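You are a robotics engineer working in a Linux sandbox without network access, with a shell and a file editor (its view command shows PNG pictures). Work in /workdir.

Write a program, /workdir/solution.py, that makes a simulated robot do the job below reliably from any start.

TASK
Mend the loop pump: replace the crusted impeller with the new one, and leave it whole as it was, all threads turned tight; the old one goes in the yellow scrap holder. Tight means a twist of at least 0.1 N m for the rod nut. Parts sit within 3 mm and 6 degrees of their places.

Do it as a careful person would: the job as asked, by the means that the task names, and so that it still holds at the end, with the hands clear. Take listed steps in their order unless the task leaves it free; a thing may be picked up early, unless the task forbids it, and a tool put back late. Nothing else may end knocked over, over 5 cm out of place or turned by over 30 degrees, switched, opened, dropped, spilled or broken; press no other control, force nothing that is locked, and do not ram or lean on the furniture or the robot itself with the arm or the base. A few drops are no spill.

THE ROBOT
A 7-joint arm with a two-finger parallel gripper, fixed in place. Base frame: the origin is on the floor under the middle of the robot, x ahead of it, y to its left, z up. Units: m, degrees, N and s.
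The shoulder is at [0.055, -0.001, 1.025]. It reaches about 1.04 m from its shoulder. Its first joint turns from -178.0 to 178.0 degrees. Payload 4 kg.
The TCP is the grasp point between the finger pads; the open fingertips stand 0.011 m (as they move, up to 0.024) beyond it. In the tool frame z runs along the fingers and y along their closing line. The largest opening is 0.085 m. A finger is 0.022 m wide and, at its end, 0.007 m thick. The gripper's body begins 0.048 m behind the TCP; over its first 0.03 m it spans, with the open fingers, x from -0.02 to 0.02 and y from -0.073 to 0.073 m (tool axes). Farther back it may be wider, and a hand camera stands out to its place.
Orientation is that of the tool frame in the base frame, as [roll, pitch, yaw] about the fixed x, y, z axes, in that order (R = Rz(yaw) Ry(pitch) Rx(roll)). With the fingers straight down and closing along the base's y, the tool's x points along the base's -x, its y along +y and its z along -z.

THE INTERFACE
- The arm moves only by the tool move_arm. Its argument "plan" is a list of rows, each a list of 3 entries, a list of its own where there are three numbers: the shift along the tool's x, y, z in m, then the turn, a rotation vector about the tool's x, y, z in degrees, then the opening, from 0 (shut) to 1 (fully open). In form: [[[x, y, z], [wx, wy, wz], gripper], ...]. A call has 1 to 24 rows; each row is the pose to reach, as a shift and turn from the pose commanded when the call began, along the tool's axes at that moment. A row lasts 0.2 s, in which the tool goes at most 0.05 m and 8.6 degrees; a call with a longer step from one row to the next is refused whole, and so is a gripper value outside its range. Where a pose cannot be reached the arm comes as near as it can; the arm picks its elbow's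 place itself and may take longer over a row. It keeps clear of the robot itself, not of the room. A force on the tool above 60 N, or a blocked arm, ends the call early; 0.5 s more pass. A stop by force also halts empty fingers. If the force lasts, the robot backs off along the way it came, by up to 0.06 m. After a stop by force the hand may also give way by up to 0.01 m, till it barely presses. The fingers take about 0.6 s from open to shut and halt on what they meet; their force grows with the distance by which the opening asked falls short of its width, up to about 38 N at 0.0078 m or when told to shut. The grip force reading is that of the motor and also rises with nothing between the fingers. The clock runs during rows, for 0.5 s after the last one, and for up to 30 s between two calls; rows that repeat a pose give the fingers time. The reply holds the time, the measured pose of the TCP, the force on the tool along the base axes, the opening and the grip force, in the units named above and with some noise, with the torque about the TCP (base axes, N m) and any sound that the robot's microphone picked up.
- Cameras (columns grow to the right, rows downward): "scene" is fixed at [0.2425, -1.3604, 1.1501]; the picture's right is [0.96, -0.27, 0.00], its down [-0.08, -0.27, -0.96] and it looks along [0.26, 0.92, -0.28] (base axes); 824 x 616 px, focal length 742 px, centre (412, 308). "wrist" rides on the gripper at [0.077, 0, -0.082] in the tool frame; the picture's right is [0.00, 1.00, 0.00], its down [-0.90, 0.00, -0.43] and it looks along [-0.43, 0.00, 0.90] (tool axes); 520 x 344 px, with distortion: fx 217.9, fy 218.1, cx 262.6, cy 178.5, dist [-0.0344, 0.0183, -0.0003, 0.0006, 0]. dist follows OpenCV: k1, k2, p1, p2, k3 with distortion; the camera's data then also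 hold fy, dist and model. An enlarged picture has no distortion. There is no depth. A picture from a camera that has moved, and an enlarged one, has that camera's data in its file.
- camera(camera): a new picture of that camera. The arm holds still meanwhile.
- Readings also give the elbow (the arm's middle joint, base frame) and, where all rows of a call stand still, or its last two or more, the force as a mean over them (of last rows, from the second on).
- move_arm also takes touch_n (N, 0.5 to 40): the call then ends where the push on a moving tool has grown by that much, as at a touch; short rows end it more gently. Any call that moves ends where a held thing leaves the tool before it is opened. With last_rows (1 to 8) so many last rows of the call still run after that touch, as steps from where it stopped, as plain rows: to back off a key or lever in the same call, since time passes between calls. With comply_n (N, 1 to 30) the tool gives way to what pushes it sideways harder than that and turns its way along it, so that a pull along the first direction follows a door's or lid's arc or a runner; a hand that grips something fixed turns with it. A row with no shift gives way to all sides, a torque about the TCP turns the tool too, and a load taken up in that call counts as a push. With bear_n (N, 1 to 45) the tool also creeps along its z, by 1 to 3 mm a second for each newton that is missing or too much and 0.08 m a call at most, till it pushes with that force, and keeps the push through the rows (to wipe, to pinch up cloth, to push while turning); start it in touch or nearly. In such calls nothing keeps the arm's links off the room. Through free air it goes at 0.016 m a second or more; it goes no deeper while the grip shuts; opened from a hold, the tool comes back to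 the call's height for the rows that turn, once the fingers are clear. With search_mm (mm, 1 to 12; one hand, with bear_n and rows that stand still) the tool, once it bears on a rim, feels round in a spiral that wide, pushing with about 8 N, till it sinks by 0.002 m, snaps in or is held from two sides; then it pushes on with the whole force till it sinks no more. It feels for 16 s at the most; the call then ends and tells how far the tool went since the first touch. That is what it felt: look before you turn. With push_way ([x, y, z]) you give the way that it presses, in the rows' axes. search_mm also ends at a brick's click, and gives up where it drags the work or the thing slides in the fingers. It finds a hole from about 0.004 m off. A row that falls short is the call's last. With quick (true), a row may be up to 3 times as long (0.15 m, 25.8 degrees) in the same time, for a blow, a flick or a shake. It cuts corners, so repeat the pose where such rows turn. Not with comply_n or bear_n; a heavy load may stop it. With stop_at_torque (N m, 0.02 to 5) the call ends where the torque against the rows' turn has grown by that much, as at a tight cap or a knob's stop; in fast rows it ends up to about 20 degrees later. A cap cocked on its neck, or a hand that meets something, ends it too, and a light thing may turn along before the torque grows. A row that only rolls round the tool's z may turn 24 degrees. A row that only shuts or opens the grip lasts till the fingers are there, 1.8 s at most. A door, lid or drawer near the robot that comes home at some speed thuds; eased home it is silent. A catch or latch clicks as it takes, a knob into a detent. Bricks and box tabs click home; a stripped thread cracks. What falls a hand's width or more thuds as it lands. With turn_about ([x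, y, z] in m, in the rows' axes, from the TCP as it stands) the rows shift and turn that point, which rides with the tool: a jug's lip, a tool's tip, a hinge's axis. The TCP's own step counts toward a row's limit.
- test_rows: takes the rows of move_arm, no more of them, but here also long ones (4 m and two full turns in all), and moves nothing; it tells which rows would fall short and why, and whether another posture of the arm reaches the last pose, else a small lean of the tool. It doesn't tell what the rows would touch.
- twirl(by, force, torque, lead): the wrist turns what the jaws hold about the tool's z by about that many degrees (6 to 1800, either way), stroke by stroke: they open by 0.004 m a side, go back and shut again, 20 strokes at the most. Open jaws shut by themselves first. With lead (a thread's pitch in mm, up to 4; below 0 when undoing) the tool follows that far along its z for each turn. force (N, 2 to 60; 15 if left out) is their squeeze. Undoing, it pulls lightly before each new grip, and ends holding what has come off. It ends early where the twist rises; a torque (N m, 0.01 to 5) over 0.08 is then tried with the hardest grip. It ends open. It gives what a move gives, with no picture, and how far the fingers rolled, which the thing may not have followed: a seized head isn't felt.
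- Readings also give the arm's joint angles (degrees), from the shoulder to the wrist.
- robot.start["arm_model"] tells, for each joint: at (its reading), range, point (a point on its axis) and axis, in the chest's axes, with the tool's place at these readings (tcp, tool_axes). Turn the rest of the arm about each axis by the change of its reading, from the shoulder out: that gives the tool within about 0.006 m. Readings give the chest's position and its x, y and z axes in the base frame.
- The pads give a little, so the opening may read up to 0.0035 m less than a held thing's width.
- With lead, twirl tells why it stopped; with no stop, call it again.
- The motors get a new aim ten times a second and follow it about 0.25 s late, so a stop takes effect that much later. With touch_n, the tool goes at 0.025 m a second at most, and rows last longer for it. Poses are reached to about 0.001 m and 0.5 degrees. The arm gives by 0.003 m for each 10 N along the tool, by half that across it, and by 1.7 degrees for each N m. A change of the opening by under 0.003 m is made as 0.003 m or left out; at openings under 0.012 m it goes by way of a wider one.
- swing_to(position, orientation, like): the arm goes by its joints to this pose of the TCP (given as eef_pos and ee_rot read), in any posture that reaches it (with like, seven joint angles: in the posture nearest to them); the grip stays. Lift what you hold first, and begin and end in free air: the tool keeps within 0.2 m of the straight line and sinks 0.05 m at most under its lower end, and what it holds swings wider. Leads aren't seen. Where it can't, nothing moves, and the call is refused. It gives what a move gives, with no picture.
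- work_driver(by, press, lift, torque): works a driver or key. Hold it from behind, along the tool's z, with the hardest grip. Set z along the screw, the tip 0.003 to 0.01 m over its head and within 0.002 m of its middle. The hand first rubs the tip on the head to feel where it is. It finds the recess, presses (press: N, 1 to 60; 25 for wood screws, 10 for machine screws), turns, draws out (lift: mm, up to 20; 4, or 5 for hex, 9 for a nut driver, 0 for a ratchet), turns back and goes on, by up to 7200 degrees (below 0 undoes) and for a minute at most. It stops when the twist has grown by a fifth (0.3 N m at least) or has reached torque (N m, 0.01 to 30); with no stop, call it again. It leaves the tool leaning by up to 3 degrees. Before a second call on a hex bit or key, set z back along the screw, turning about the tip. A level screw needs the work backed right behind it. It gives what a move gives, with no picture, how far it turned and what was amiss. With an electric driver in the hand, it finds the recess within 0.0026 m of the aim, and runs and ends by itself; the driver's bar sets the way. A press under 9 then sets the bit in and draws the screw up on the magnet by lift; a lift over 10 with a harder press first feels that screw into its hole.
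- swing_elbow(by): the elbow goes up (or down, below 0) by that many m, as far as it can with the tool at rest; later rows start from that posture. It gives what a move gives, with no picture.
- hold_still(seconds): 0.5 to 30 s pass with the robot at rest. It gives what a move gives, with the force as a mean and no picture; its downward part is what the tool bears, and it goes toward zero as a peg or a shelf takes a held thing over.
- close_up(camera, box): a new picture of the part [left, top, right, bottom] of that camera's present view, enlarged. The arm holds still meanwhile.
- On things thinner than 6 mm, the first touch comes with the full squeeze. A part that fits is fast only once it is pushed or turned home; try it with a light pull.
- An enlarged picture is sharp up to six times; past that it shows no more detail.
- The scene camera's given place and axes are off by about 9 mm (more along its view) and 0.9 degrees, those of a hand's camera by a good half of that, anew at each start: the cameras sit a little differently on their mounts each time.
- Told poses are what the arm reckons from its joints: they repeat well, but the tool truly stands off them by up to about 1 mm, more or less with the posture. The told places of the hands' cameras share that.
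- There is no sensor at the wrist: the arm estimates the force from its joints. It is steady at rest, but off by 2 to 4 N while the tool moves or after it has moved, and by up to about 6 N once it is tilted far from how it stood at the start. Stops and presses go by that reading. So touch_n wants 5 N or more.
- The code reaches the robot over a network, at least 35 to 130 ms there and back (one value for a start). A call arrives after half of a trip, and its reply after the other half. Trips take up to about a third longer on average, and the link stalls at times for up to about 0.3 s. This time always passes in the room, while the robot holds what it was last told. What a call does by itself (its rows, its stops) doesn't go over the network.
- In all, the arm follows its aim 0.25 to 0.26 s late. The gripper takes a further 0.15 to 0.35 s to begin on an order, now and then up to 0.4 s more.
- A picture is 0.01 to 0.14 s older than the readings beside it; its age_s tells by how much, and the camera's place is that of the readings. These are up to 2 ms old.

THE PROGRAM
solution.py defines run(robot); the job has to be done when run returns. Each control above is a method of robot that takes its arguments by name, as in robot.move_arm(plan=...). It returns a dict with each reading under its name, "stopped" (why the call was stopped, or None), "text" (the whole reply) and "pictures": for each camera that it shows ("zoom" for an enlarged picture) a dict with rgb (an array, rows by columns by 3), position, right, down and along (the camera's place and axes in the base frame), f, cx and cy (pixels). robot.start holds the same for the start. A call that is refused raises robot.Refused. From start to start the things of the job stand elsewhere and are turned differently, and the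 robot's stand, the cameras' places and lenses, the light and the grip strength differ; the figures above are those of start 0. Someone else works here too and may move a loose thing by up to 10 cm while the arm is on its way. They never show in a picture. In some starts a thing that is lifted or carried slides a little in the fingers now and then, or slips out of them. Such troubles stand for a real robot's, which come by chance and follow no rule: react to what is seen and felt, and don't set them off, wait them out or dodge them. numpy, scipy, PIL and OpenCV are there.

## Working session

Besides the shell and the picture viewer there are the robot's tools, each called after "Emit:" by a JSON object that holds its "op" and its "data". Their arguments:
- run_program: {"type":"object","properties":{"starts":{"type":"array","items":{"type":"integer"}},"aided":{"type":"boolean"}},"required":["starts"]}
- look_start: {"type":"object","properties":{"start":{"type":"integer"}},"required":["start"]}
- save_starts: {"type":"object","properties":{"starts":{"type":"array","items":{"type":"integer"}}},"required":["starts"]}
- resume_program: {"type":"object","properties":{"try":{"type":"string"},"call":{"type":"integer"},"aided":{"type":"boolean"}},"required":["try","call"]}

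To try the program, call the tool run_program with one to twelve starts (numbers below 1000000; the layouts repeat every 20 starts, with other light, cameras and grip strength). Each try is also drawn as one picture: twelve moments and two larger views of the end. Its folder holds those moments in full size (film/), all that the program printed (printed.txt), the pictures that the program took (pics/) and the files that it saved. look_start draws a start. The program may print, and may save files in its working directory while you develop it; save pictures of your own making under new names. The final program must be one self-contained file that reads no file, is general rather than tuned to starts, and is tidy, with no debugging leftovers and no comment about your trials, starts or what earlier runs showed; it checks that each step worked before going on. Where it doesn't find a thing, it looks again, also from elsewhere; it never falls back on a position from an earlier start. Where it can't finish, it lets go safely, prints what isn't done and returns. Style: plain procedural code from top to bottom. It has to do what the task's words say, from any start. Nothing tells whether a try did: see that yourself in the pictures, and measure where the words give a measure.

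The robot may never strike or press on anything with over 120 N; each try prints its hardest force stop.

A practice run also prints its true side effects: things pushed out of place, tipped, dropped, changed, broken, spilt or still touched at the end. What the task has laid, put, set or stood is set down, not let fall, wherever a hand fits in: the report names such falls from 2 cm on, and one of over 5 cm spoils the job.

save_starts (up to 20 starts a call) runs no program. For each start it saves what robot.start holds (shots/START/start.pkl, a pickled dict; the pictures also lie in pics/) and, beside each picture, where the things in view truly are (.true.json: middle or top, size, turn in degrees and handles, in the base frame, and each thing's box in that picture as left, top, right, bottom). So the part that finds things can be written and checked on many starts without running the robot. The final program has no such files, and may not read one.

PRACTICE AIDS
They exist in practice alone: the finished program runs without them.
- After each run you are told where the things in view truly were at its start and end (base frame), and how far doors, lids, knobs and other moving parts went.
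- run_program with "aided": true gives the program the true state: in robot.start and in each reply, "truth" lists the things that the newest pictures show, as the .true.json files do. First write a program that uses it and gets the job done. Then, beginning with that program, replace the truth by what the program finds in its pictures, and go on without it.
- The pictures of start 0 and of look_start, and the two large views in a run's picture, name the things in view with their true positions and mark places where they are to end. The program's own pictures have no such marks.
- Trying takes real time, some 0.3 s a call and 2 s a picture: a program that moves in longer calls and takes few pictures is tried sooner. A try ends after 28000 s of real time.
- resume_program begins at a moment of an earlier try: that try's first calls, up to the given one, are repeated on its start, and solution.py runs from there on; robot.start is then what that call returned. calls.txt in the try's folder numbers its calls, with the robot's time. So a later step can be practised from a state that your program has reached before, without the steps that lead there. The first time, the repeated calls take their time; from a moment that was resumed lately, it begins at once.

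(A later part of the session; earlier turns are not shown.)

```bash
cd /workdir && wc -l src/*.py && cat src/a.py src/b.py
```

```text
  172 src/a.py
  253 src/b.py
  165 src/c.py
  374 src/d.py
  547 src/e.py
 1511 total
"""Replace the crusted impeller of the loop pump and put the pump together again.

Poses are 4 x 4 frames in the base frame; a part's frame has its origin in the middle of its foot.
Lengths are in m and angles in degrees, save in the tables of shapes, which are in mm.
"""
import contextlib
import itertools
import math
from types import SimpleNamespace

import cv2
import numpy as np
from scipy.spatial.transform import Rotation

MM = 0.001
UP = np.array([0.0, 0.0, 1.0])
BENCH_HEIGHT = 0.74
SHOULDER = np.array([0.06, 0.0, 1.025])
UPPER_ARM, FOREARM, WRIST_REACH = 0.421, 0.314, 0.718
WRIST_TO_TCP = 0.309
FULL_GAP = 0.085
ROOM = 0.011
ENOUGH_ROOM = 0.007
PITCH = 0.8 * MM
ROD_CIRCLE = 0.04
ROD_TIP = 0.167

arm = SimpleNamespace()
eye = SimpleNamespace()
bench = SimpleNamespace()
pump = SimpleNamespace()


class Stuck(Exception):
    """The job cannot go on."""


    """The part was missed or got away, so the step has to begin anew."""


# ---------------------------------------------------------------------------------------------- geometry

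def wrap(angle, period=360.0):
    return (angle + period / 2) % period - period / 2


def heading(angle):
    return np.array([math.cos(math.radians(angle)), math.sin(math.radians(angle)), 0.0])


def azimuth(point):
    return math.degrees(math.atan2(point[1] - SHOULDER[1], point[0] - SHOULDER[0]))


def apart(a, b):
    """Distance between two points as seen from above."""
    return math.hypot(a[0] - b[0], a[1] - b[1])


def frame(shift=(0, 0, 0), turn=(0, 0, 0)):
    pose = np.eye(4)
    pose[:3, :3] = Rotation.from_rotvec(np.array(turn, float), degrees=True).as_matrix()
    pose[:3, 3] = shift
    return pose


def upright(point, yaw=0.0):
    return frame(point, yaw * UP)


def origin(pose):
    return pose[:3, 3].copy()


def turn_of(pose):
    return Rotation.from_matrix(pose[:3, :3]).as_rotvec(degrees=True)


def tilt_of(pose):
    return math.degrees(math.acos(np.clip(pose[2, 2], -1, 1)))


def yaw_of(pose):
    return math.degrees(math.atan2(pose[1, 0], pose[0, 0]))


def facing(pose):
    """The way that a part, upright or tipped about its level y axis, has its x axis or its tip."""
    return math.degrees(math.atan2(-pose[0, 1], pose[1, 1]))


def angle_between(a, b):
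    return np.linalg.norm(turn_of(inverse(a) @ b))


def inverse(pose):
    return np.linalg.inv(pose)


def carried(pose, points):
    return np.asarray(points, float) @ pose[:3, :3].T + pose[:3, 3]


def raised(pose, by):
    return frame(by * UP) @ pose


def pointing(point, yaw, lean=(0.0, 0.0)):
    """The tool's frame with the fingers down, then leaned about its own x and y."""
    return upright(point, yaw) @ frame(turn=(180, 0, 0)) @ frame(turn=(lean[0], lean[1], 0))


def yaw_and_lean(tool):
    _, _, z, w = Rotation.from_matrix((frame(turn=(180, 0, 0)) @ tool)[:3, :3]).as_quat()
    yaw = wrap(-2 * math.degrees(math.atan2(z, w)))
    return yaw, turn_of(inverse(pointing((0, 0, 0), yaw)) @ tool)[:2]


# ---------------------------------------------------------------------------------------------- shapes

def shape(rings=(), walls=(), bars=(), opaque=True):
    """Edges of a part: rings (r, z, x, y), round walls (r, z0, z1, x, y) and straight bars (from, to)."""
    points, tangents = [], []
    for r, z, x, y in ((*ring, 0, 0)[:4] for ring in rings):
        a = np.linspace(0, 2 * np.pi, int(np.clip(4 * r, 14, 72)), endpoint=False)
        points.append(np.stack([x + r * np.cos(a), y + r * np.sin(a), z + 0 * a], 1))
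        tangents.append(np.stack([-np.sin(a), np.cos(a), 0 * a], 1))
    for a, b in np.array(bars, float):
        length = np.linalg.norm(b - a)
        points.append(np.linspace(a, b, min(int(length), 20)))
        tangents.append(np.tile((b - a) / length, (len(points[-1]), 1)))
    walls = np.array([(*wall, 0, 0)[:5] for wall in walls], float).reshape(-1, 5) * MM
    return SimpleNamespace(points=np.concatenate(points) * MM, tangents=np.concatenate(tangents), walls=walls,
                           solids=walls if opaque else walls[:0])


def joined(*placed):
    """One shape out of several (shape, shift) pairs."""
    def moved(walls, shift):
        return walls + [0, shift[2], shift[2], shift[0], shift[1]]
    return SimpleNamespace(points=np.concatenate([s.points + shift for s, shift in placed]),
                           tangents=np.concatenate([s.tangents for s, _ in placed]),
                           walls=np.concatenate([moved(s.walls, shift) for s, shift in placed]),
                           solids=np.concatenate([moved(s.solids, shift) for s, shift in placed]))


RODS = [tuple(ROD_CIRCLE / MM * heading(120 * k)[:2]) for k in range(3)]
CORNERS = [(1, 1), (-1, 1), (-1, -1), (1, -1)]
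TIPS = shape(rings=[(1.6, 167, *rod) for rod in RODS], walls=[(2.45, 146, 166.3, *rod) for rod in RODS])
BODY = shape(rings=[(46, 52), (44, 54), (34, 60.5)] + [(3.5, 9, 50.8 * x, 50.8 * y) for x, y in CORNERS]
             + [(1.6, 167, *rod) for rod in RODS],
             walls=[(46, 8, 52), (34, 54, 55)] + [(2.45, 54, 166.3, *rod) for rod in RODS],
             bars=[((59.5 * x, 57 * y, 8), (59.5 * x, -57 * y, 8)) for x, y in CORNERS[:2]]
             + [((57 * x, 59.5 * y, 8), (-57 * x, 59.5 * y, 8)) for x, y in CORNERS[1:3]])
FLOOR = shape(rings=[(23.6, 55), (27.6, 55.5)])
IMPELLER = shape(rings=[(20, 0), (20, 3), (6.9, 20), (2.45, 20)], walls=[(20, 0, 3), (7, 9, 20)])
COVER = shape(rings=[(29, 0), (29, 26), (22, 33), (5.8, 33)], walls=[(29, 0, 26), (23.4, 26, 31.5)])
TUBE = shape(rings=[(27.9, 69.6), (24, 69.6)], walls=[(27.9, 0, 69.6)], opaque=False)
TOP = shape(rings=[(29, 13), (28, 14), (8, 25), (9, 24)] + [(r, 14, *rod) for rod in RODS for r in (8.5, 2.8)],
            walls=[(29, 6, 13), (9, 14, 24)] + [(8.5, 6, 14, *rod) for rod in RODS])
NUT = shape(rings=[(9.6, 16), (3.2, 16), (10, 5.5)], walls=[(10, 5.5, 15.6)])

# The same parts with the edges that show only when they have fallen over.
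LOOSE_IMPELLER = shape(rings=[(20, 0), (20, 3), (6.9, 20), (2.45, 20), (3.3, 0)], walls=[(20, 0, 3), (7, 9, 20)])
LOOSE_COVER = shape(rings=[(29, 0), (24, 0), (29, 26), (22, 33), (5.8, 33)], walls=[(29, 0, 26), (23.4, 26, 31.5)])
LOOSE_TUBE = shape(rings=[(27.9, 0), (27.9, 69.6)], walls=[(27.9, z, z + 23.2) for z in (0, 23.2, 46.4)], opaque=False)
LOOSE_TOP = joined((TOP, np.zeros(3)), (shape(rings=[(29, 6), (23.3, 0)] + [(r, 6, *rod) for rod in RODS for r in (8.5, 4.2)],
                                              walls=[(23.3, 0, 6)]), np.zeros(3)))
LOOSE_NUT = shape(rings=[(9.6, 16), (3.2, 16), (10, 5.5), (6.1, 0), (3.2, 0)], walls=[(10, 5.5, 15.6), (6.1, 0, 5.5)],
                  bars=[(10 * heading(angle) + 7 * UP, 10 * heading(angle) + 14.5 * UP) for angle in range(0, 360, 30)])


# ---------------------------------------------------------------------------------------------- pictures

def camera_frame(picture):
    u, _, vt = np.linalg.svd(np.array([picture['right'], picture['down'], picture['along']], float).T)
    pose = frame(picture['position'])
    pose[:3, :3] = u @ vt
    return pose


def shot_of(picture):
    """A picture with its camera's data and a mask of what is free to be looked at."""
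    rgb = np.ascontiguousarray(picture['rgb'], np.uint8)
    shot = SimpleNamespace(told=camera_frame(picture), f=picture['f'], centre=np.array([picture['cx'], picture['cy']]),
                           rgb=rgb, smooth=cv2.GaussianBlur(rgb.astype(np.float32), (0, 0), 0.8),
                           free=np.zeros(rgb.shape[:2], np.uint8))
    shot.free[4:-4, 4:-4] = 1
    return shot


def hand_shot(picture):
    """A picture from the hand camera, placed by the tool's own reading so that seeing and moving agree."""
    shot = shot_of(picture)
    shot.tool = shot.told @ inverse(eye.mount)
    shot.tool[:3, 3] = origin(arm.tool)
    shot.told = shot.tool @ eye.mount
    blank_fingers(shot, arm.gap)
    return shot


def viewpoint(shot):
    return shot.told @ eye.fix


def pixels(shot, points):
    """Where points, given in the camera's frame, lie in the picture."""
    return shot.centre + shot.f * points[..., :2] / np.maximum(points[..., 2:], MM)


def pixels_of(shot, points):
    return pixels(shot, carried(inverse(viewpoint(shot)), points))


def on_level(shot, pixel, z):
    """The point at height z that a pixel shows."""
    view = viewpoint(shot)
    ray = view[:3, :3] @ np.append((np.asarray(pixel) - shot.centre) / shot.f, 1)
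    return origin(view) + ray * (z - view[2, 3]) / min(ray[2], -0.05)


def sample(image, places):
    flat = places.reshape(len(places), -1, 2).astype(np.float32)
    values = cv2.remap(image, flat[..., 0], flat[..., 1], cv2.INTER_LINEAR)
    return values.reshape(places.shape[:-1] + image.shape[2:])


def blank(shot, points):
    hull = cv2.convexHull(np.clip(pixels_of(shot, points), -9000, 9000).astype(np.int32))
    cv2.fillConvexPoly(shot.free, hull, 0)


def finger_tip(gap):
    """How far the fingertips stand beyond the TCP at this opening."""
    return math.sqrt(0.0571 ** 2 - (gap / 2 - 0.005) ** 2) - 0.0325


def blank_fingers(shot, gap):
    tip, inner = finger_tip(gap), gap / 2
    for side in (-1, 1):
        for xs, ys, zs in (((-0.011, 0.011), (inner, inner + 0.009), (tip - MM, tip - 0.04)),
                           ((-0.012, 0.012), (inner + 0.006, inner + 0.016), (tip - 0.018, tip - 0.05)),
                           ((-0.018, 0.018), (inner + 0.003, inner + 0.035), (tip - 0.04, -0.06))):
            blank(shot, carried(shot.tool, [(x, side * y, z) for x, y, z in itertools.product(xs, ys, zs)]))


def blank_part(shot, form, pose, margin=MM):
    for r, z0, z1, x, y in form.walls:
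        rim = [(x, y, z) + (r + margin) * heading(a) for a in range(0, 360, 15) for z in (z0, z1)]
        blank(shot, carried(pose, rim))


def colour_mask(rgb, colour):
    """The pixels of a colour (lowest hue, highest hue, least saturation), once the pale bench top has been made neutral."""
    image = cv2.GaussianBlur(rgb, (0, 0), 1.0).astype(np.float32)
    palest = image.min(2)
    low, high = np.percentile(palest, (65, 85))
    white = np.median(image[(low <= palest) & (palest <= high)], axis=0)
    hsv = cv2.cvtColor((image * white.min() / white).astype(np.uint8), cv2.COLOR_RGB2HSV)
    return cv2.inRange(hsv, (colour[0], colour[2], 25), (colour[1], 255, 255))


def patches(shot, mask, z):
    """Middle, sides, turn and filled share of every patch of a mask, taken to lie at height z."""
    found = []
    for contour in cv2.findContours(mask, cv2.RETR_EXTERNAL, cv2.CHAIN_APPROX_SIMPLE)[0]:
        if cv2.contourArea(contour) > 60:
            outline = np.array([on_level(shot, pixel, z)[:2] / MM for pixel in contour[:, 0]], np.float32)
            middle, sides, yaw = cv2.minAreaRect(outline)
            found.append(SimpleNamespace(middle=np.append(np.array(middle) * MM, z), sides=np.array(sides) * MM, yaw=yaw,
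                                         fill=cv2.contourArea(outline) / max(sides[0] * sides[1], 1)))
    return found


# ---------------------------------------------------------------------------------------------- matching shapes to pictures

def hidden(lens, points, solids):
    """Which points lie behind one of the solid cylinders, seen from the lens."""
    ray = lens - points
    length = np.linalg.norm(ray, axis=1)
    ray = ray / length[:, None]
    rise = np.where(abs(ray[:, 2]) < 1e-6, 1e-6, ray[:, 2])
    flat = np.maximum((ray[:, :2] ** 2).sum(1), 1e-9)
    behind = np.zeros(len(points), bool)
    for r, z0, z1, x, y in solids:
        offset = points[:, :2] - (x, y)
        middle = -(offset * ray[:, :2]).sum(1) / flat
        half = middle ** 2 - ((offset ** 2).sum(1) - (r - 0.3 * MM) ** 2) / flat
        root = np.sqrt(np.maximum(half, 0))
        levels = np.sort([(z0 + 0.1 * MM - points[:, 2]) / rise, (z1 - 0.1 * MM - points[:, 2]) / rise], axis=0)
        enter = np.maximum(np.maximum(middle - root, levels[0]), 0)
        behind |= (half > 0) & (enter < np.minimum(np.minimum(middle + root, levels[1]), length))
    return behind


def outline(shot, form, relative):
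    """The edge points of a shape that face the camera, with their pixels and normals in the picture."""
    lens = origin(inverse(relative))
    points, tangents = [form.points], [form.tangents]
    for r, z0, z1, x, y in form.walls:
        distance = apart(lens, (x, y))
        if distance > 1.3 * r:
            towards = math.degrees(math.atan2(lens[1] - y, lens[0] - x))
            levels = np.arange(z0 + MM, z1, max(1.5 * MM, (z1 - z0) / 14))[:, None]
            for side in (-1, 1):
                points.append((x, y, 0) + r * heading(towards + side * math.degrees(math.acos(r / distance))) + levels * UP)
                tangents.append(np.tile(UP, (len(levels), 1)))
    points, tangents = np.concatenate(points), np.concatenate(tangents)
    end_on = abs((tangents * (lens - points)).sum(1)) > 0.92 * np.linalg.norm(lens - points, axis=1)
    shown = ~hidden(lens, points, form.solids) & ~end_on
    points, tangents = points[shown], tangents[shown]
    places = pixels(shot, carried(relative, points))
    along = pixels(shot, carried(relative, points + 0.1 * MM * tangents)) - places
    along /= np.maximum(np.linalg.norm(along, axis=1, keepdims=True), 1e-9)
    return points, places, along[:, ::-1] * (1, -1)


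def edge_field(shot, blur):
    """For each pixel the doubled angle of its edge, scaled by how clear that edge is, and whether it is free."""
    image = cv2.GaussianBlur(shot.smooth, (0, 0), 0.5 * blur)
    gx, gy = (cv2.Sobel(image, -1, *order) / 8 for order in ((1, 0), (0, 1)))
    xx, yy, xy = (cv2.GaussianBlur((a * b).sum(2), (0, 0), 0.7 * blur) for a, b in ((gx, gx), (gy, gy), (gx, gy)))
    weight = shot.free / (xx + yy + (5.0 / blur) ** 2)
    return np.dstack([(xx - yy) * weight, 2 * xy * weight, shot.free]).astype(np.float32)


def agreement(field, places, normals):
    """How well edges run along an outline, from about 0 by chance to 1, for several layings of it."""
    values = sample(field, places)
    along = values[..., 0] * (normals[:, 0] ** 2 - normals[:, 1] ** 2) + values[..., 1] * 2 * normals[:, 0] * normals[:, 1]
    return along.sum(1) / np.maximum(values[..., 2].sum(1), 0.5 * len(normals))


def likeness(shot, form, pose):
    _, places, normals = outline(shot, form, inverse(viewpoint(shot)) @ pose)
    return float(agreement(edge_field(shot, 1.2), places[None], normals)[0])


def search(shots, form, poses, radius):
    """The laying of a shape that suits the pictures best, at any of these poses shifted sideways by up to radius."""
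    cameras = [inverse(viewpoint(shot)) for shot in shots]
    scale = shots[0].f / (cameras[0] @ poses[0])[2, 3]
    step = max(1.5 / scale, radius / 45 * len(poses) ** 0.25)
    fields = [edge_field(shot, max(1.2, step * scale)) for shot in shots]
    grid = np.arange(-math.floor(radius / step), math.floor(radius / step) + 1) * step
    shifts = np.array([(x, y, 0) for x in grid for y in grid if math.hypot(x, y) <= radius])
    best = (-np.inf, poses[0])
    for pose in poses:
        scores = 0
        for shot, to_camera, field in zip(shots, cameras, fields):
            points, _, normals = outline(shot, form, to_camera @ pose)
            places = pixels(shot, carried(to_camera @ pose, points)[None] + (shifts @ to_camera[:3, :3].T)[:, None])
            scores += agreement(field, places, normals)
        if scores.max() > best[0]:
            best = (scores.max(), frame(shifts[scores.argmax()]) @ pose)
    return best[1]


def edge_marks(shot, form, pose, reach):
    """For each point of the outline, the edge that the picture shows within reach pixels of it."""
    points, places, normals = outline(shot, form, inverse(viewpoint(shot)) @ pose)
    steps = np.arange(-reach - 1, reach + 1.01, 0.5)
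    across = places[:, None] + steps[:, None] * normals[:, None]
    profile = sum(sample(shot.smooth, across + k * normals[:, None, ::-1] * (1, -1)) for k in (-1, 0, 1)) / 3
    slope = np.linalg.norm(profile[:, 2:] - profile[:, :-2], axis=2)
    peaks = (slope[:, 1:-1] >= slope[:, :-2]) & (slope[:, 1:-1] > slope[:, 2:])
    merit = np.sqrt(slope[:, 1:-1]) * peaks * np.exp(-(steps[2:-2] / reach) ** 2)
    best, rows = merit.argmax(1) + 1, np.arange(len(points))
    before, peak, after = (slope[rows, best + k] for k in (-1, 0, 1))
    offset = steps[1:-1][best] + 0.5 * np.clip(0.5 * (before - after) / np.minimum(before - 2 * peak + after, -1e-6), -0.5, 0.5)
    weights = np.clip(peak / 12, 0, 1) ** 2 * (merit.max(1) > 0) * sample(shot.free, across).all(1)
    return SimpleNamespace(shot=shot, points=points, places=places + offset[:, None] * normals, normals=normals, weights=weights)


def adjust(marks, relative, values, spread):
    """Robust least squares for the values, each expected near 0 within 1, that lay the outlines on their marks.

    relative(values, i) is the shape's pose in the camera's frame of the i-th picture.
    """
    def misfit(v):
        return np.concatenate([((pixels(m.shot, carried(relative(v, i), m.points)) - m.places) * m.normals).sum(1)
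                               for i, m in enumerate(marks)])
    weights = np.concatenate([m.weights * min(2.0, 300 / max(m.weights.sum(), 1)) for m in marks])
    unit = np.eye(len(values))
    for _ in range(4):
        errors = misfit(values)
        slopes = np.stack([(misfit(values + 0.01 * row) - errors) / 0.01 for row in unit], 1)
        weighted = slopes * (weights / (1 + (errors / spread) ** 2))[:, None]
        values = values - np.linalg.solve(weighted.T @ slopes + unit, weighted.T @ errors + values)
    return values


def refine(shot, form, pose, slack, level=None):
    """The pose that fits the picture best. slack: how far each shift (mm) and turn may be off, in the base's axes.

    With level, the edges near that height of the shape count most.
    """
    def varied(v):
        return frame(origin(pose) + v[:3] * slack[:3] * MM, v[3:] * slack[3:]) @ frame(-origin(pose)) @ pose
    to_camera, values = inverse(viewpoint(shot)), np.zeros(6)
    for reach in (6, 4, 3, 2, 2):
        marks = edge_marks(shot, form, varied(values), reach)
        if level is not None:
            marks.weights /= 1 + ((marks.points[:, 2] - level) / 0.04) ** 2
        values = adjust([marks], lambda v, _: to_camera @ varied(v), values, 0.3 * reach)
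    return varied(values)


def solve_camera(views, form, guess):
    """Correct the hand camera's mounting from views of the pump, each a picture with the pose that fits it."""
    marks = [edge_marks(shot, form, pose, 2) for shot, pose in views]

    def unpack(v):
        return frame(v[:3] * 6 * MM, v[3:6] * 0.7), guess @ frame(v[6:9] * (0.02, 0.02, 0.001), v[9] * 5 * UP)

    def relative(v, i):
        fix, pose = unpack(v)
        return inverse(views[i][0].told @ fix) @ frame(v[10 + 6 * i:13 + 6 * i] * 0.2 * MM) @ pose @ frame(
            0.16 * UP, v[13 + 6 * i:16 + 6 * i] * 0.1) @ frame(-0.16 * UP)
    values = np.zeros(10 + 6 * len(views))
    for spread in (30, 3, 0.6):
        values = adjust(marks, relative, values, spread)
    eye.fix, pump.pose = unpack(values)
```

```bash
cd /workdir && cat src/c.py src/d.py
```

```text
# ---------------------------------------------------------------------------------------------- moving the arm

def note(reply):
    arm.tool = frame(reply['eef_pos'])
    arm.tool[:3, :3] = Rotation.from_euler('xyz', reply['ee_rot'], degrees=True).as_matrix()
    arm.force, arm.twist = np.array(reply['force']), reply['moment'][2]
    arm.gap, arm.wrist, arm.settled = reply['finger_gap'], reply['joint angles'][6], False


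def start_from(reply):
    note(reply)
    arm.aim, arm.arrivals = arm.tool, 0


def send(rows, gap=None, free=True, **options):
    """Run rows (shift, turn) from the commanded pose and tell whether the tool got to the last one.

    The commanded pose is not told: arm.aim follows it, helped by each arrival in free air.
    """
    arm.opening = arm.opening if gap is None else gap
    reply = arm.robot.move_arm(plan=[[[float(v) for v in shift], [float(v) for v in turn], arm.opening / FULL_GAP]
                                     for shift, turn in rows], **options)
    note(reply)
    arm.aim = arm.aim @ frame(*rows[-1])
    miss = inverse(arm.aim) @ arm.tool
    arrived = not reply['stopped'] and np.linalg.norm(origin(miss)) < 0.008
    if not arrived:
        start_from(reply)
    elif free:
        arm.arrivals += 1
        trust = max(1 / arm.arrivals, 0.1)
        arm.aim = arm.aim @ frame(trust * origin(miss), trust * turn_of(miss))
    if arm.held and ('left the tool' in str(reply['stopped']) or arm.gap < 0.5 * arm.width):
        raise Again
    return arrived


def follow(poses, **options):
    for first in range(0, len(poses), 20):
        rows = [inverse(arm.aim) @ pose for pose in poses[first:first + 20]]
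        if not send([(origin(row), turn_of(row)) for row in rows], **options):
            return False
    return True


def jaws(gap):
    follow([arm.aim], gap=gap, free=False)


def nudge(up):
    follow([raised(arm.aim, up)], free=False)


def wrist_angle(yaw, point):
    return wrap(yaw - azimuth(point))


def winding():
    """How far the hand is turned from pointing away from the robot, counted the way that the wrist is wound."""
    return arm.wrist + wrap(wrist_angle(yaw_and_lean(arm.aim)[0], origin(arm.aim)) - arm.wrist)


def in_reach(tool):
    return np.linalg.norm(carried(tool, (0, 0, -WRIST_TO_TCP)) - SHOULDER) < WRIST_REACH


def comfortable(tool):
    """Whether the arm gets to a pose with room to spare, its wrist bent the usual way and not wound to its end."""
    wrist = carried(tool, (0, 0, -WRIST_TO_TCP))
    reach, side = np.linalg.norm(wrist - SHOULDER), heading(azimuth(wrist) + 90)
    if not 0.32 < reach < WRIST_REACH - 0.004:
        return False
    dip = math.degrees(math.acos((FOREARM ** 2 + reach ** 2 - UPPER_ARM ** 2) / (2 * FOREARM * reach)))
    forearm = carried(frame(turn=dip * side), (wrist - SHOULDER) / reach)
    hinge = np.cross(forearm, tool[:3, 2])
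    bend = np.linalg.norm(hinge)
    return forearm @ tool[:3, 2] > -0.3 and hinge @ side > max(0.12, 0.45 * bend) and hinge @ tool[:3, 1] < 0.86 * bend


def leaned_into_reach(tool):
    """The same pose, with the fingers leaned outward as far as the arm needs to get there."""
    point = origin(tool)
    for lean in np.arange(0, 50, 0.5):
        leaned = frame(point, lean * heading(azimuth(point) - 90)) @ frame(-point) @ tool
        if in_reach(leaned):
            break
    return leaned


def go(goal, step=0.04, **options):
    """Move straight to a pose, rolling the way that keeps the wrist within its range."""
    here, there = origin(arm.aim), origin(goal)
    yaw, goal_yaw = yaw_and_lean(arm.aim)[0], yaw_and_lean(goal)[0]
    tilt, goal_tilt = (turn_of(pose @ inverse(pointing(here, angle))) for pose, angle in ((arm.aim, yaw), (goal, goal_yaw)))
    turn = wrap(goal_yaw - yaw)
    if abs(turn) > 10 or apart(here, there) > 0.06:
        turn = wrist_angle(goal_yaw, there) - winding() + azimuth(there) - azimuth(here)
    least = max(1, math.ceil(np.linalg.norm(there - here) / step), math.ceil(abs(turn) / 8.2))
    for count in range(least, least + 30):
        path = [leaned_into_reach(frame(here + s * (there - here), tilt + s * (goal_tilt - tilt))
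                                  @ pointing((0, 0, 0), yaw + s * turn)) for s in np.arange(1, count + 1) / count]
        if all(angle_between(a, b) < 8.3 for a, b in zip([arm.aim] + path, path)):
            break
    return follow(path, **options)


def feel(goal, force=6, step=0.004):
    """Move slowly to a pose and tell whether something was met on the way."""
    return not go(goal, step, free=False, touch_n=force)


def roll(by, **options):
    """Turn the hand about its own axis, anticlockwise as seen from above."""
    count = math.ceil(abs(by) / 13.4)
    return send([((0, 0, 0), -by * s * UP) for s in np.arange(1, count + 1) / count], **options)


def travel(goal, gap=None, descend=True):
    """Move to a pose over the top of everything on the bench, or only to the place over it."""
    hanging = 0.035 if arm.held is None else max(0.03, np.linalg.norm(origin(arm.held.grip))) + 0.012 + 0.02 * arm.held.fallen
    clear = bench.z + 0.175 + hanging
    legs = [(raised(goal, max(0.0, clear - goal[2, 3])), gap)]
    if arm.aim[2, 3] < clear - 0.004:
        legs.insert(0, (raised(arm.aim, clear - arm.aim[2, 3]), None))
    if descend and goal[2, 3] < clear:
        legs.append((goal, gap))
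    for pose, opening in legs:
        if not go(pose, gap=opening):
            raise Stuck('the arm was held up on its way')


def swing(goal):
    """Go by the joints to a pose high over the bench, with the hand open and the arm in its usual posture."""
    go(raised(arm.aim, max(bench.z + 0.28 - arm.aim[2, 3], 0.0)), gap=FULL_GAP)
    posture = [azimuth(origin(goal)), 30, 0, 60, 0, 86, wrist_angle(yaw_and_lean(goal)[0], origin(goal))]
    try:
        start_from(arm.robot.swing_to(position=origin(goal).tolist(), like=posture,
                                      orientation=Rotation.from_matrix(goal[:3, :3]).as_euler('xyz', degrees=True).tolist()))
    except arm.robot.Refused:
        log('  swing REFUSED')
        travel(goal)


def viewing(point, yaw, distance, lean=(0.0, 0.0)):
    """The tool pose that has a point in the middle of the hand camera's picture."""
    tool = pointing((0, 0, 0), yaw, lean)
    return frame(point - carried(tool @ eye.mount, (0, 0, distance))) @ tool


def snap(points=None, margin=0.008):
    """An enlarged picture from the hand camera that takes in the points, or its whole view."""
    if not arm.settled:
        note(arm.robot.hold_still(seconds=0.5))
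        arm.settled = True
    size, box = eye.size, [0, 0, *eye.size]
    if points is not None:
        seen = carried(inverse(arm.tool @ eye.mount @ eye.fix), points)
        places = np.clip(pixels(eye, seen), 0, size)
        half = np.ptp(places, axis=0) / 2 + margin * eye.f / max(seen[:, 2].min(), 0.05)
        half = size * np.clip((half / size).max(), 1 / 11, 0.5)
        middle = np.clip((places.min(0) + places.max(0)) / 2, half, size - half)
        box = [*(middle - half), *(middle + half)]
    return hand_shot(arm.robot.close_up(camera='wrist', box=[int(round(v)) for v in box])['pictures']['zoom'])


# ---------------------------------------------------------------------------------------------- the parts

def new_part(name, form, loose_form, seat, tilts, girth, **sizes):
    """seat: its foot in the pump's frame; tilts: how it can lie;
    girth: width and heights of its widest round; width: across the jaws in its usual grip; grip_z: the TCP's height
    in it; ahead: its axis ahead of the TCP, so that the fingers pass the rods; entry: how far it slides on."""
    part = SimpleNamespace(name=name, form=form, loose_form=loose_form,
                           seat=np.array(seat, float) * MM, tilts=tilts, girth=np.array(girth) * MM, keyed=form is TOP,
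                           on_pump=True, fallen=False, lost=False, pose=None, grip=None, grip_yaw=None, rise=0.0, caught=True)
    vars(part).update({key: size * MM for key, size in sizes.items()})
    return part


def list_parts():
    pump.old, pump.new = (new_part(name, IMPELLER, LOOSE_IMPELLER, (0, 0, 55), (0, 90, 138, 180), (40, 0, 3),
                                   radius=20, height=20, width=14, grip_z=34.5, ahead=4, entry=14)
                          for name in ('crusted impeller', 'new impeller'))
    pump.cover = new_part('pump cover', COVER, LOOSE_COVER, (0, 0, 55), (0, 90, 180), (58, 10, 22),
                          radius=29, height=33, width=58, grip_z=35, ahead=4, entry=6)
    pump.tube = new_part('reservoir tube', TUBE, LOOSE_TUBE, (0, 0, 81), (0, 90), (56, 32, 44),
                         radius=28, height=70, width=56, grip_z=70, ahead=2, entry=7)
    pump.top = new_part('reservoir top', TOP, LOOSE_TOP, (0, 0, 145), (0, 180), (58, 6, 13),
                        radius=49, height=25, width=18, grip_z=40, ahead=0, entry=16)
    pump.nuts = [new_part('rod nut', NUT, LOOSE_NUT, (*rod, 159), (0, 57, 90, 180), (20, 6, 15.5),
                          radius=10, height=16, width=20, grip_z=27, ahead=0, entry=8) for rod in RODS]
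    pump.whole = SimpleNamespace(name='pump', seat=np.zeros(3), height=0.17, width=0.057, grip_z=0.142, ahead=0.004, on_pump=True, fallen=False)
    pump.parts = [pump.old, pump.new, pump.cover, pump.tube, pump.top, *pump.nuts]
    pump.new.on_pump, pump.way_back = False, None


def pump_shape():
    placed = [(BODY, np.zeros(3))] + [(part.form, part.seat) for part in pump.parts if part.on_pump]
    return joined(*placed, *([] if pump.cover.on_pump else [(FLOOR, np.zeros(3))]))


def seat_of(part):
    return pump.pose @ frame(part.seat)


def turned(pose, angles):
    return [pose @ frame(turn=angle * UP) for angle in angles]


def fit_standing(shot, form, poses, radius, keyed=False, level=None):
    """Pose and likeness of a shape that stands upright near one of the poses."""
    pose = refine(shot, form, search([shot], form, poses, radius), np.array([3, 3, 0, 0, 0, 3 * keyed]), level)
    return pose, likeness(shot, form, pose)


def middle_of(part, pose):
    return carried(pose, part.height / 2 * UP)


def floor_under(part, pose):
    """The point under a part's middle, level with its lowest edge."""
    return np.array([*middle_of(part, pose)[:2], carried(pose, part.loose_form.points)[:, 2].min()])


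def resting(part, point, yaw, tilt):
    """The pose in which a part lies with its middle over a point of its floor, tipped by tilt toward yaw."""
    pose = frame(turn=yaw * UP) @ frame(turn=(0, tilt, 0))
    return frame(point - floor_under(part, pose)) @ pose


def fit_resting(shots, part, point, radius, tilt, yaw=None):
    """Pose and likeness of a part that lies near a point with this tilt, toward about that yaw or any."""
    form, step = part.loose_form if part.fallen else part.form, 0.3 / max(2 * part.radius, part.height)
    period = 360 if tilt % 180 else 120 * part.keyed
    yaw, turns = (facing(part.pose), np.arange(-period / 2, period / 2, step)) if yaw is None else (yaw, step * np.arange(-2, 3))
    for turns, radius in ((turns, radius), (step / 2 * np.arange(-2, 3), 0.005)):
        guess = search(shots, form, [resting(part, point, yaw + turn, tilt) for turn in (turns if period else [0])], radius)
        point, yaw = floor_under(part, guess), facing(guess)
    poses = [refine(shot, form, guess, np.array([3, 3, 0, 0, 0, step * (period > 0)])) for shot in shots]
    discord = apart(middle_of(part, poses[0]), middle_of(part, poses[-1]))
    return poses[0], np.mean([likeness(shot, form, pose) for shot, pose in zip(shots, poses)]) - 15 * discord


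def fit_on_bench(shots, part, point):
    """The best of the ways in which a part can lie near a point: on the bench, in a tray or on the pump's plate."""
    fits = []
    for tilt, floor in itertools.product(part.tilts if part.fallen else (0,), (0, 0.004, 0.008)):
        pose, score = fit_resting(shots, part, np.append(point[:2], bench.z + floor), 0.022 + 0.3 * part.radius, tilt)
        fits.append((pose, score - 5 * floor))
    return max(fits, key=lambda fit: fit[1])


def around(point, radius):
    return np.array([point + radius * heading(angle) for angle in range(0, 360, 45)])


# ---------------------------------------------------------------------------------------------- the survey

GREEN, BLUE, YELLOW = (58, 93, 45), (98, 120, 45), (14, 32, 110)


def mat_in(shot):
    """The largest green patch within reach, or None."""
    green = [patch for patch in patches(shot, colour_mask(shot.rgb, GREEN) * shot.free, bench.z)
             if apart(patch.middle, SHOULDER) < 0.95 and patch.sides.min() > 0.15]
    return max(green, key=lambda patch: patch.sides.prod() * patch.fill, default=None)


def find_pump(shot):
    """Try the pump's shape on each blue patch of its top's size."""
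    best = (None, 0.5)
    for patch in patches(shot, colour_mask(shot.rgb, BLUE), bench.z + 0.159):
        if 0.04 < patch.sides.min() and patch.sides.max() < 0.11 and apart(patch.middle, SHOULDER) < 0.8:
            close = snap(around(patch.middle, 0.06), 0.02)
            top, score = fit_standing(close, joined((TOP, np.zeros(3)), *[(NUT, nut.seat - 0.145 * UP) for nut in pump.nuts]),
                                      turned(upright(patch.middle - 0.014 * UP), range(0, 120, 5)), 0.015, True)
            log('  pump?', patch.middle.round(3), patch.sides.round(3), round(score, 2))
            if score > best[1]:
                best = (raised(top, -0.145), score)
    return best[0]


def find_spare(shot):
    """Try the impeller's shape on each blue patch of the tray's size."""
    best = (None, 0.5)
    for patch in patches(shot, colour_mask(shot.rgb, BLUE), bench.z + 0.01):
        if 0.08 < patch.sides.min() and patch.sides.max() < 0.15 and patch.fill > 0.7 and apart(patch.middle, SHOULDER) < 1.05:
            found = fit_standing(snap(around(patch.middle, 0.065)), IMPELLER, [upright(patch.middle - 0.006 * UP)], 0.055)
            log('  spare?', patch.middle.round(3), patch.sides.round(3), round(found[1], 2))
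            best = max(best, found, key=lambda pair: pair[1])
    return best[0]


def find_holder(shot):
    """The middle of the yellow patch that is a rectangle of the holder's size."""
    yellow = [patch for patch in patches(shot, colour_mask(shot.rgb, YELLOW), bench.z + 0.02)
              if 0.07 < patch.sides.min() and patch.sides.max() < 0.115 and patch.fill > 0.85 and apart(patch.middle, SHOULDER) < 0.9]
    return max(yellow, key=lambda patch: patch.fill).middle if yellow else None


def map_bench(shot):
    """Note where the mat is free, where cloth lies and where the leaflet rises behind the mat."""
    cell = 0.005
    grid = np.stack(np.meshgrid(np.arange(0.1, 1.0, cell), np.arange(-1.0, 1.0, cell), [bench.z], indexing='ij'), -1)[:, :, 0]
    green = (sample(colour_mask(shot.rgb, GREEN), pixels_of(shot, grid)) > 127).astype(np.uint8)
    _, labels, stats, _ = cv2.connectedComponentsWithStats(cv2.morphologyEx(green, cv2.MORPH_CLOSE, np.ones((3, 3))))
    mat = labels == 1 + stats[1:, cv2.CC_STAT_AREA].argmax()
    hull = cv2.convexHull(np.argwhere(mat)[:, ::-1].astype(np.int32))
    from_pump = np.linalg.norm(grid - origin(pump.pose), axis=2)
    mat |= (cv2.fillConvexPoly(0 * green, hull, 1) > 0) & (from_pump < 0.15)
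    room = cv2.distanceTransform(mat.astype(np.uint8), cv2.DIST_L2, 5) * cell
    bench.spots = np.dstack([grid, room])[::2, ::2][room[::2, ::2] > 0.015]
    corners = grid[hull[:, 0, 1], hull[:, 0, 0]]
    bench.middle = (corners.min(0) + corners.max(0)) / 2
    sides = [(a, b) for a, b in zip(corners, np.roll(corners, 1, axis=0)) if min(a[0], b[0]) > bench.middle[0]]
    a, b = max(sides, key=lambda side: abs(side[0][1] - side[1][1]))
    bench.back = np.polyfit([a[1], b[1]], [a[0], b[0]], 1)
    yellow = sample(colour_mask(shot.rgb, YELLOW), pixels_of(shot, grid + 0.03 * UP)) > 127
    bench.cloth = [(x, y, 0.015, 0.06) for x, y, _ in grid[::4, ::4][(yellow & ~mat & (from_pump > 0.16))[::4, ::4]]]
    log('  bench', bench.middle.round(3), bench.back.round(3), len(bench.spots), len(bench.cloth))


def survey():
    """Find the pump, the new impeller and the scrap holder, from more places if need be. Gives the pictures to measure in."""
    mat = mat_in(shot_of(arm.robot.start['pictures']['scene']))
    middle = mat.middle if mat else 0.6 * heading(azimuth(origin(arm.tool)) / 2) + bench.z * UP
    first = leaned_into_reach(viewing(middle - (0.06, 0, 0), 0, 0.5, (0, 25)))
    swing(first)
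    overview = holder_view = pump.pose = None
    for shift in ((0, 0), (0, 0.15), (0, -0.15), (-0.1, 0), (0.05, 0.3), (-0.05, -0.3), (0, 0.6)):
        if any(shift):
            go(frame((*shift, 0)) @ first)
        shot = snap()
        if overview is None and mat_in(shot):
            overview = shot
        if holder_view is None and find_holder(shot) is not None:
            holder_view = shot
        if pump.pose is None:
            pump.pose = find_pump(shot)
        if pump.new.pose is None:
            pump.new.pose = find_spare(shot)
        if not any(found is None for found in (overview, holder_view, pump.pose, pump.new.pose)):
            return overview, holder_view
    raise Stuck('the mat, the pump, the new impeller and the scrap holder were not all found')


def calibrate():
    """Look at the pump from all round, to learn how the hand camera truly sits and where the pump stands."""
    form, views, toward = pump_shape(), [], azimuth(origin(pump.pose))
    for roll, distance, lean in ((0, 0.24, 12), (155, 0.17, 0), (95, 0.17, 0), (45, 0.17, 20), (0, 0.17, 0),
                                 (-45, 0.17, -12), (-95, 0.17, 0), (-155, 0.17, 0)):
        middle = carried(pump.pose, 0.17 * UP)
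        travel(viewing(middle, toward + roll, distance, (0, lean)))
        shot = snap(around(middle, 0.05), 0.012 if views else 0.03)
        if views:
            guesses = [raised(pump.pose, views[0][1][2, 3] - bench.z + dz * MM) for dz in (-3, 0, 3)]
        else:
            guesses = [raised(pose, dz * MM) for pose in turned(pump.pose, (0, 120, 240)) for dz in range(-16, 17, 4)]
        pose = search([shot], form, guesses, 0.02)
        pose = refine(shot, form, pose, np.array([5, 5, 5, 1, 1, 2]), 0.16)
        log('  view', show(pose), round(likeness(shot, form, pose), 2))
        if likeness(shot, form, pose) > 0.6:
            pump.pose = pump.pose if views else upright((*pose[:2, 3], bench.z), yaw_of(pose))
            views.append((shot, pose))
    if len(views) < 7:
        raise Again
    solve_camera(views, form, pump.pose)
    bench.z = pump.pose[2, 3]
    log('  calibrated', show(eye.fix), turn_of(eye.fix).round(2), show(pump.pose))
    log('     ', [tuple((origin(inverse(pump.pose) @ refine(s, form, pump.pose, np.array([2, 2, 0, 0, 0, 2.]), 0.16))[:2]*1e3).round(2).tolist()) for s, _ in views])


def remember_bench():
    """Picture the bench from three places round the pump, so that a lost part can be told by what has changed."""
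    bench.lookouts, toward = [], azimuth(origin(pump.pose))
    for ahead, aside in ((0.1, 0), (-0.05, 0.17), (-0.05, -0.17)):
        lens = origin(pump.pose) + ahead * heading(toward) + aside * heading(toward + 90) + 0.44 * UP
        post = leaned_into_reach(viewing(lens, azimuth(lens), 0, (0, 23)))
        swing(post)
        bench.lookouts.append((post, snap()))


def blank_others(shot, part):
    """Leave out of a picture the pump and the loose parts other than this one."""
    blank(shot, np.concatenate([around(carried(pump.pose, z * UP), 0.048) for z in (0.03, 0.176)]))
    for other in pump.parts:
        if other is not part and not other.on_pump and not other.lost:
            blank_part(shot, other.loose_form, other.pose, 0.004)


def changes(before, shot, part):
    """The patches in which two pictures from one place differ, save for known things."""
    blank_others(shot, part)
    now, near = shot.smooth * np.median((before.smooth + 1) / (shot.smooth + 1), axis=(0, 1)), np.ones((5, 5))
    change = np.maximum(now - cv2.dilate(before.smooth, near), cv2.erode(before.smooth, near) - now).max(2)
    mask = cv2.morphologyEx((change > 14).astype(np.uint8) * shot.free * before.free, cv2.MORPH_OPEN, np.ones((2, 2)))
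    return [patch for patch in patches(shot, cv2.dilate(mask, near), bench.z + part.height / 2)
            if apart(patch.middle, SHOULDER) < 0.97 and patch.middle[0] < np.polyval(bench.back, patch.middle[1]) + 0.06]


# ---------------------------------------------------------------------------------------------- room for the hand

def hand_balls(gap):
    """The hand as balls (x, y, z, radius) in the tool's frame."""
    tip, inner = finger_tip(gap), gap / 2
    balls = [(0, 0, z, 0.041) for z in (-0.11, -0.14, -0.17, -0.2, -0.23)] + [(0, 0, -0.27, 0.05), (0, 0, -0.31, 0.05)]
    balls += [(0, 0, -0.07, 0.03), (-0.04, 0, -0.1, 0.027), (0.08, 0, -0.1, 0.028)]
    for side in (-1, 1):
        balls += [(0, side * (inner + 0.002), tip - 0.012, 0.011), (0, side * (inner + 0.008), tip - 0.032, 0.015),
                  (0, side * (inner + 0.018), -0.035, 0.02), (0, side * 0.048, -0.07, 0.025), (0.056, side * 0.025, -0.155, 0.028)]
    return np.array(balls)


def obstacles(but):
    """What stands on the bench or has a place kept there, as upright cylinders (x, y, radius, height)."""
    own = [(0, 0, 60, 8), (0, 0, 46, 60), (0, 0, 51, 176), (-50, 27, 13, 37), (-50, -27, 13, 37)]
    own += [(at * x, at * y, 60 - at, 8) for x, y in CORNERS for at in (30, 48)]
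    standing = [(*carried(pump.pose, (x, y, 0))[:2], radius, height) for x, y, radius, height in np.array(own) * MM]
    standing += [(*part.pose[:2, 3], part.radius, -1 if part.on_pump and not but.on_pump else part.height)
                 for part in pump.parts if part is not but and part.pose is not None]
    return np.array(standing + bench.cloth)


def clearance(tool, gap, standing):
    """The least room between the hand, on its way down to a pose, and the bench, what stands there or the leaflet."""
    balls = hand_balls(gap)
    middles, radii = carried(tool, balls[:, :3]), balls[:, 3]
    heights = middles[:, 2] - bench.z
    beside = np.linalg.norm(middles[:, None, :2] - standing[:, :2], axis=2) - standing[:, 2]
    room = np.hypot(np.maximum(beside, 0), np.maximum(heights[:, None] - standing[:, 3], 0)).min(1)
    behind = np.where(heights < 0.3, np.polyval(bench.back, middles[:, 1]) + 0.3 * heights - middles[:, 0], 1)
    return (np.min([room, behind, np.where(balls[:, 2] < -0.05, heights, 1)], axis=0) - radii).min()


def gripping(part, point, yaw, lean=0.0):
    """The tool pose that grips a part standing at a point. A leaning hand grips with the low corner of its pads."""
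    tip, share = finger_tip(part.width), np.clip(lean / 30, -1, 1)
    pinch = (part.ahead * (1 - abs(share)) - 0.008 * share, 0, tip)
    height = part.grip_z - tip + (0.011 - 0.008 * abs(share)) * math.sin(math.radians(abs(lean)))
    return pointing(point + height * UP, yaw, (0, lean)) @ frame(np.negative(pinch))


def gripping_girth(part, pose, tool, width, turn):
    """Place a tool so that its pads cover the girth of a fallen part and keep off the floor, also once it is turned up."""
    line = carried(pose, np.linspace(*part.girth[1:], 7)[:, None] * UP)
    xs, depths = (grid.ravel() for grid in np.meshgrid(np.arange(-10, 11) * MM, np.arange(-6, 11) * MM))
    tips = line[3] - xs[:, None] * tool[:3, 0] + depths[:, None] * tool[:3, 2]
    on_pad = (line[:, None] - tips) @ tool[:3, :3]
    cover = np.minimum(0.011 - abs(on_pad[..., 0]), -on_pad[..., 2]).clip(-MM, 0.004).mean(0)
    corners = np.stack([tips + side * 0.011 * tool[:3, 0] for side in (-1, 1)])
    floor = floor_under(part, pose)
    turned_up = resting(part, floor, facing(pose), tilt_of(pose) - turn) @ inverse(pose)
    now, later = (points[..., 2].min(0) - floor[2] for points in (corners, carried(turned_up, corners)))
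    best = tips[np.argmax(cover + 0.3 * np.minimum(later - MM, 0) + 10 * np.minimum(now - 1.5 * MM, 0))]
    best += tool[:3, 1] * (tool[:3, 1] @ (middle_of(part, pose) - best))
    return frame(best - carried(tool, finger_tip(width) * UP)) @ tool


def upright_ways(part, pose, leans=(0,)):
    """The ways to grip a standing part, the best liked first: its pose, the tool's, the width, by how much it gets turned up."""
    usual = azimuth(origin(pose)) if part.grip_yaw is None or any(leans) else yaw_of(pose) + part.grip_yaw
    for lean, turn in itertools.product(leans, [0, 120, -120] * part.keyed + sorted(range(-180, 180, 15), key=abs)):
        yield pose, gripping(part, origin(pose), usual + turn, lean), part.width, 0


def turning_ways(part, pose):
    """The ways to grip a fallen part from which the hand, leaning over to its other side, turns it up by a quarter at most."""
    turn = min(round(tilt_of(pose)), 90)
    for lean in sorted(range(-45, 56 - turn, 5), key=lambda lean: abs(2 * lean + turn - 10)):
        for spun in turned(pose, range(0, 360, 120 if part.keyed else 30) if tilt_of(pose) > 175 else (0,)):
            for tool in (pointing((0, 0, 0), facing(spun), (0, lean)), pointing((0, 0, 0), facing(spun) + 180, (0, lean + turn))):
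                yield spun, gripping_girth(part, spun, tool, part.girth[0], turn), part.girth[0], turn


def carrying_ways(part, pose):
    """The ways to grip a part so as to bring it to a place where there is more room."""
    if tilt_of(pose) < 20:
        yield from upright_ways(part, pose, (*range(10, 60, 3), *range(-10, -41, -6)))
        return
    sides = [(side, part.girth[0]) for side in range(0, 360, 30 if tilt_of(pose) > 175 and not part.keyed else 180)]
    sides += [(90, part.height), (270, part.height)] if abs(tilt_of(pose) - 90) < 5 else []
    for lean, (side, width) in itertools.product(sorted(range(-40, 51, 10), key=abs), sides):
        yield pose, gripping_girth(part, pose, pointing((0, 0, 0), facing(pose) + side, (0, lean)), width, 0), width, 0


def look_post(tool):
    """The pose from which a part is measured before the tool goes on to grip it."""
    return raised(tool, 0.02) @ frame((0, 0, -0.035))


def roomiest(part, ways):
    """The first of the ways that leaves the hand enough room, or else the one that leaves it most."""
    standing, best = obstacles(part), SimpleNamespace(room=-1.0)
    for pose, tool, width, turn in ways:
        tried = any(apart(origin(tool), origin(failed)) < 0.03 and angle_between(tool, failed) < 20 for failed in bench.failed)
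        if comfortable(tool) and not tried:
            room = min(clearance(tool, width + ROOM, standing), clearance(look_post(tool), width + 2 * ROOM, standing))
            if room > best.room:
                best = SimpleNamespace(pose=pose, grip=inverse(tool) @ pose, width=width, turn=turn, room=room, strange=part.fallen)
            if room > ENOUGH_ROOM:
                break
    return best


def choose_grip(part):
    """The way in which the hand gets at a part on the bench."""
    way = roomiest(part, (upright_ways if tilt_of(part.pose) < 20 else turning_ways)(part, part.pose))
    if way.room < 0.003:
        way = max(way, roomiest(part, carrying_ways(part, part.pose)), key=lambda way: way.room)
    if way.room < -0.02:
        raise Stuck(f'the hand cannot get at the {part.name}')
    return way


def choose_spot(part, now, width, tilt=0):
    """The pose in which to set a part down on the mat: near to where it is now, with room to leave it and to take it again."""
    standing, size = obstacles(part), part.radius + 0.01 * (tilt > 0)
    loose = standing[:len(standing) - len(bench.cloth)]
    options = []
    for x, y, _, room in bench.spots:
        spacing = (np.linalg.norm(loose[:, :2] - (x, y), axis=1) - loose[:, 2]).min() - size
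        if room > min(size + 0.005, 0.04) and spacing > 0.015 and 0.33 < apart((x, y), SHOULDER) < 0.68:
            options.append((apart((x, y), origin(now)) + 6 * max(0, 0.04 - spacing) + 2 * max(0, 0.05 - room), x, y))
    for (least, later), (_, x, y) in itertools.product(((0.015, ENOUGH_ROOM), (0.005, 0.003), (0.003, -2.0)), sorted(options)):
        for turn in sorted(range(-180, 180, 20), key=abs):
            pose = resting(part, np.array([x, y, bench.z]), facing(now) + turn, tilt)
            tool = pose @ inverse(part.grip)
            if comfortable(tool) and clearance(tool, width + ROOM, standing) > least:
                if roomiest(part, (upright_ways if tilt < 50 else turning_ways)(part, pose)).room > later:
                    return pose
    raise Stuck(f'there is no room on the mat for the {part.name}')


def keep_places():
    """Choose the places of the large parts first, so that the small ones do not take up the room."""
    for part in (pump.top, pump.tube, pump.cover):
        part.grip = inverse(gripping(part, np.zeros(3), 0))
        part.pose = choose_spot(part, pump.pose, part.width)
```

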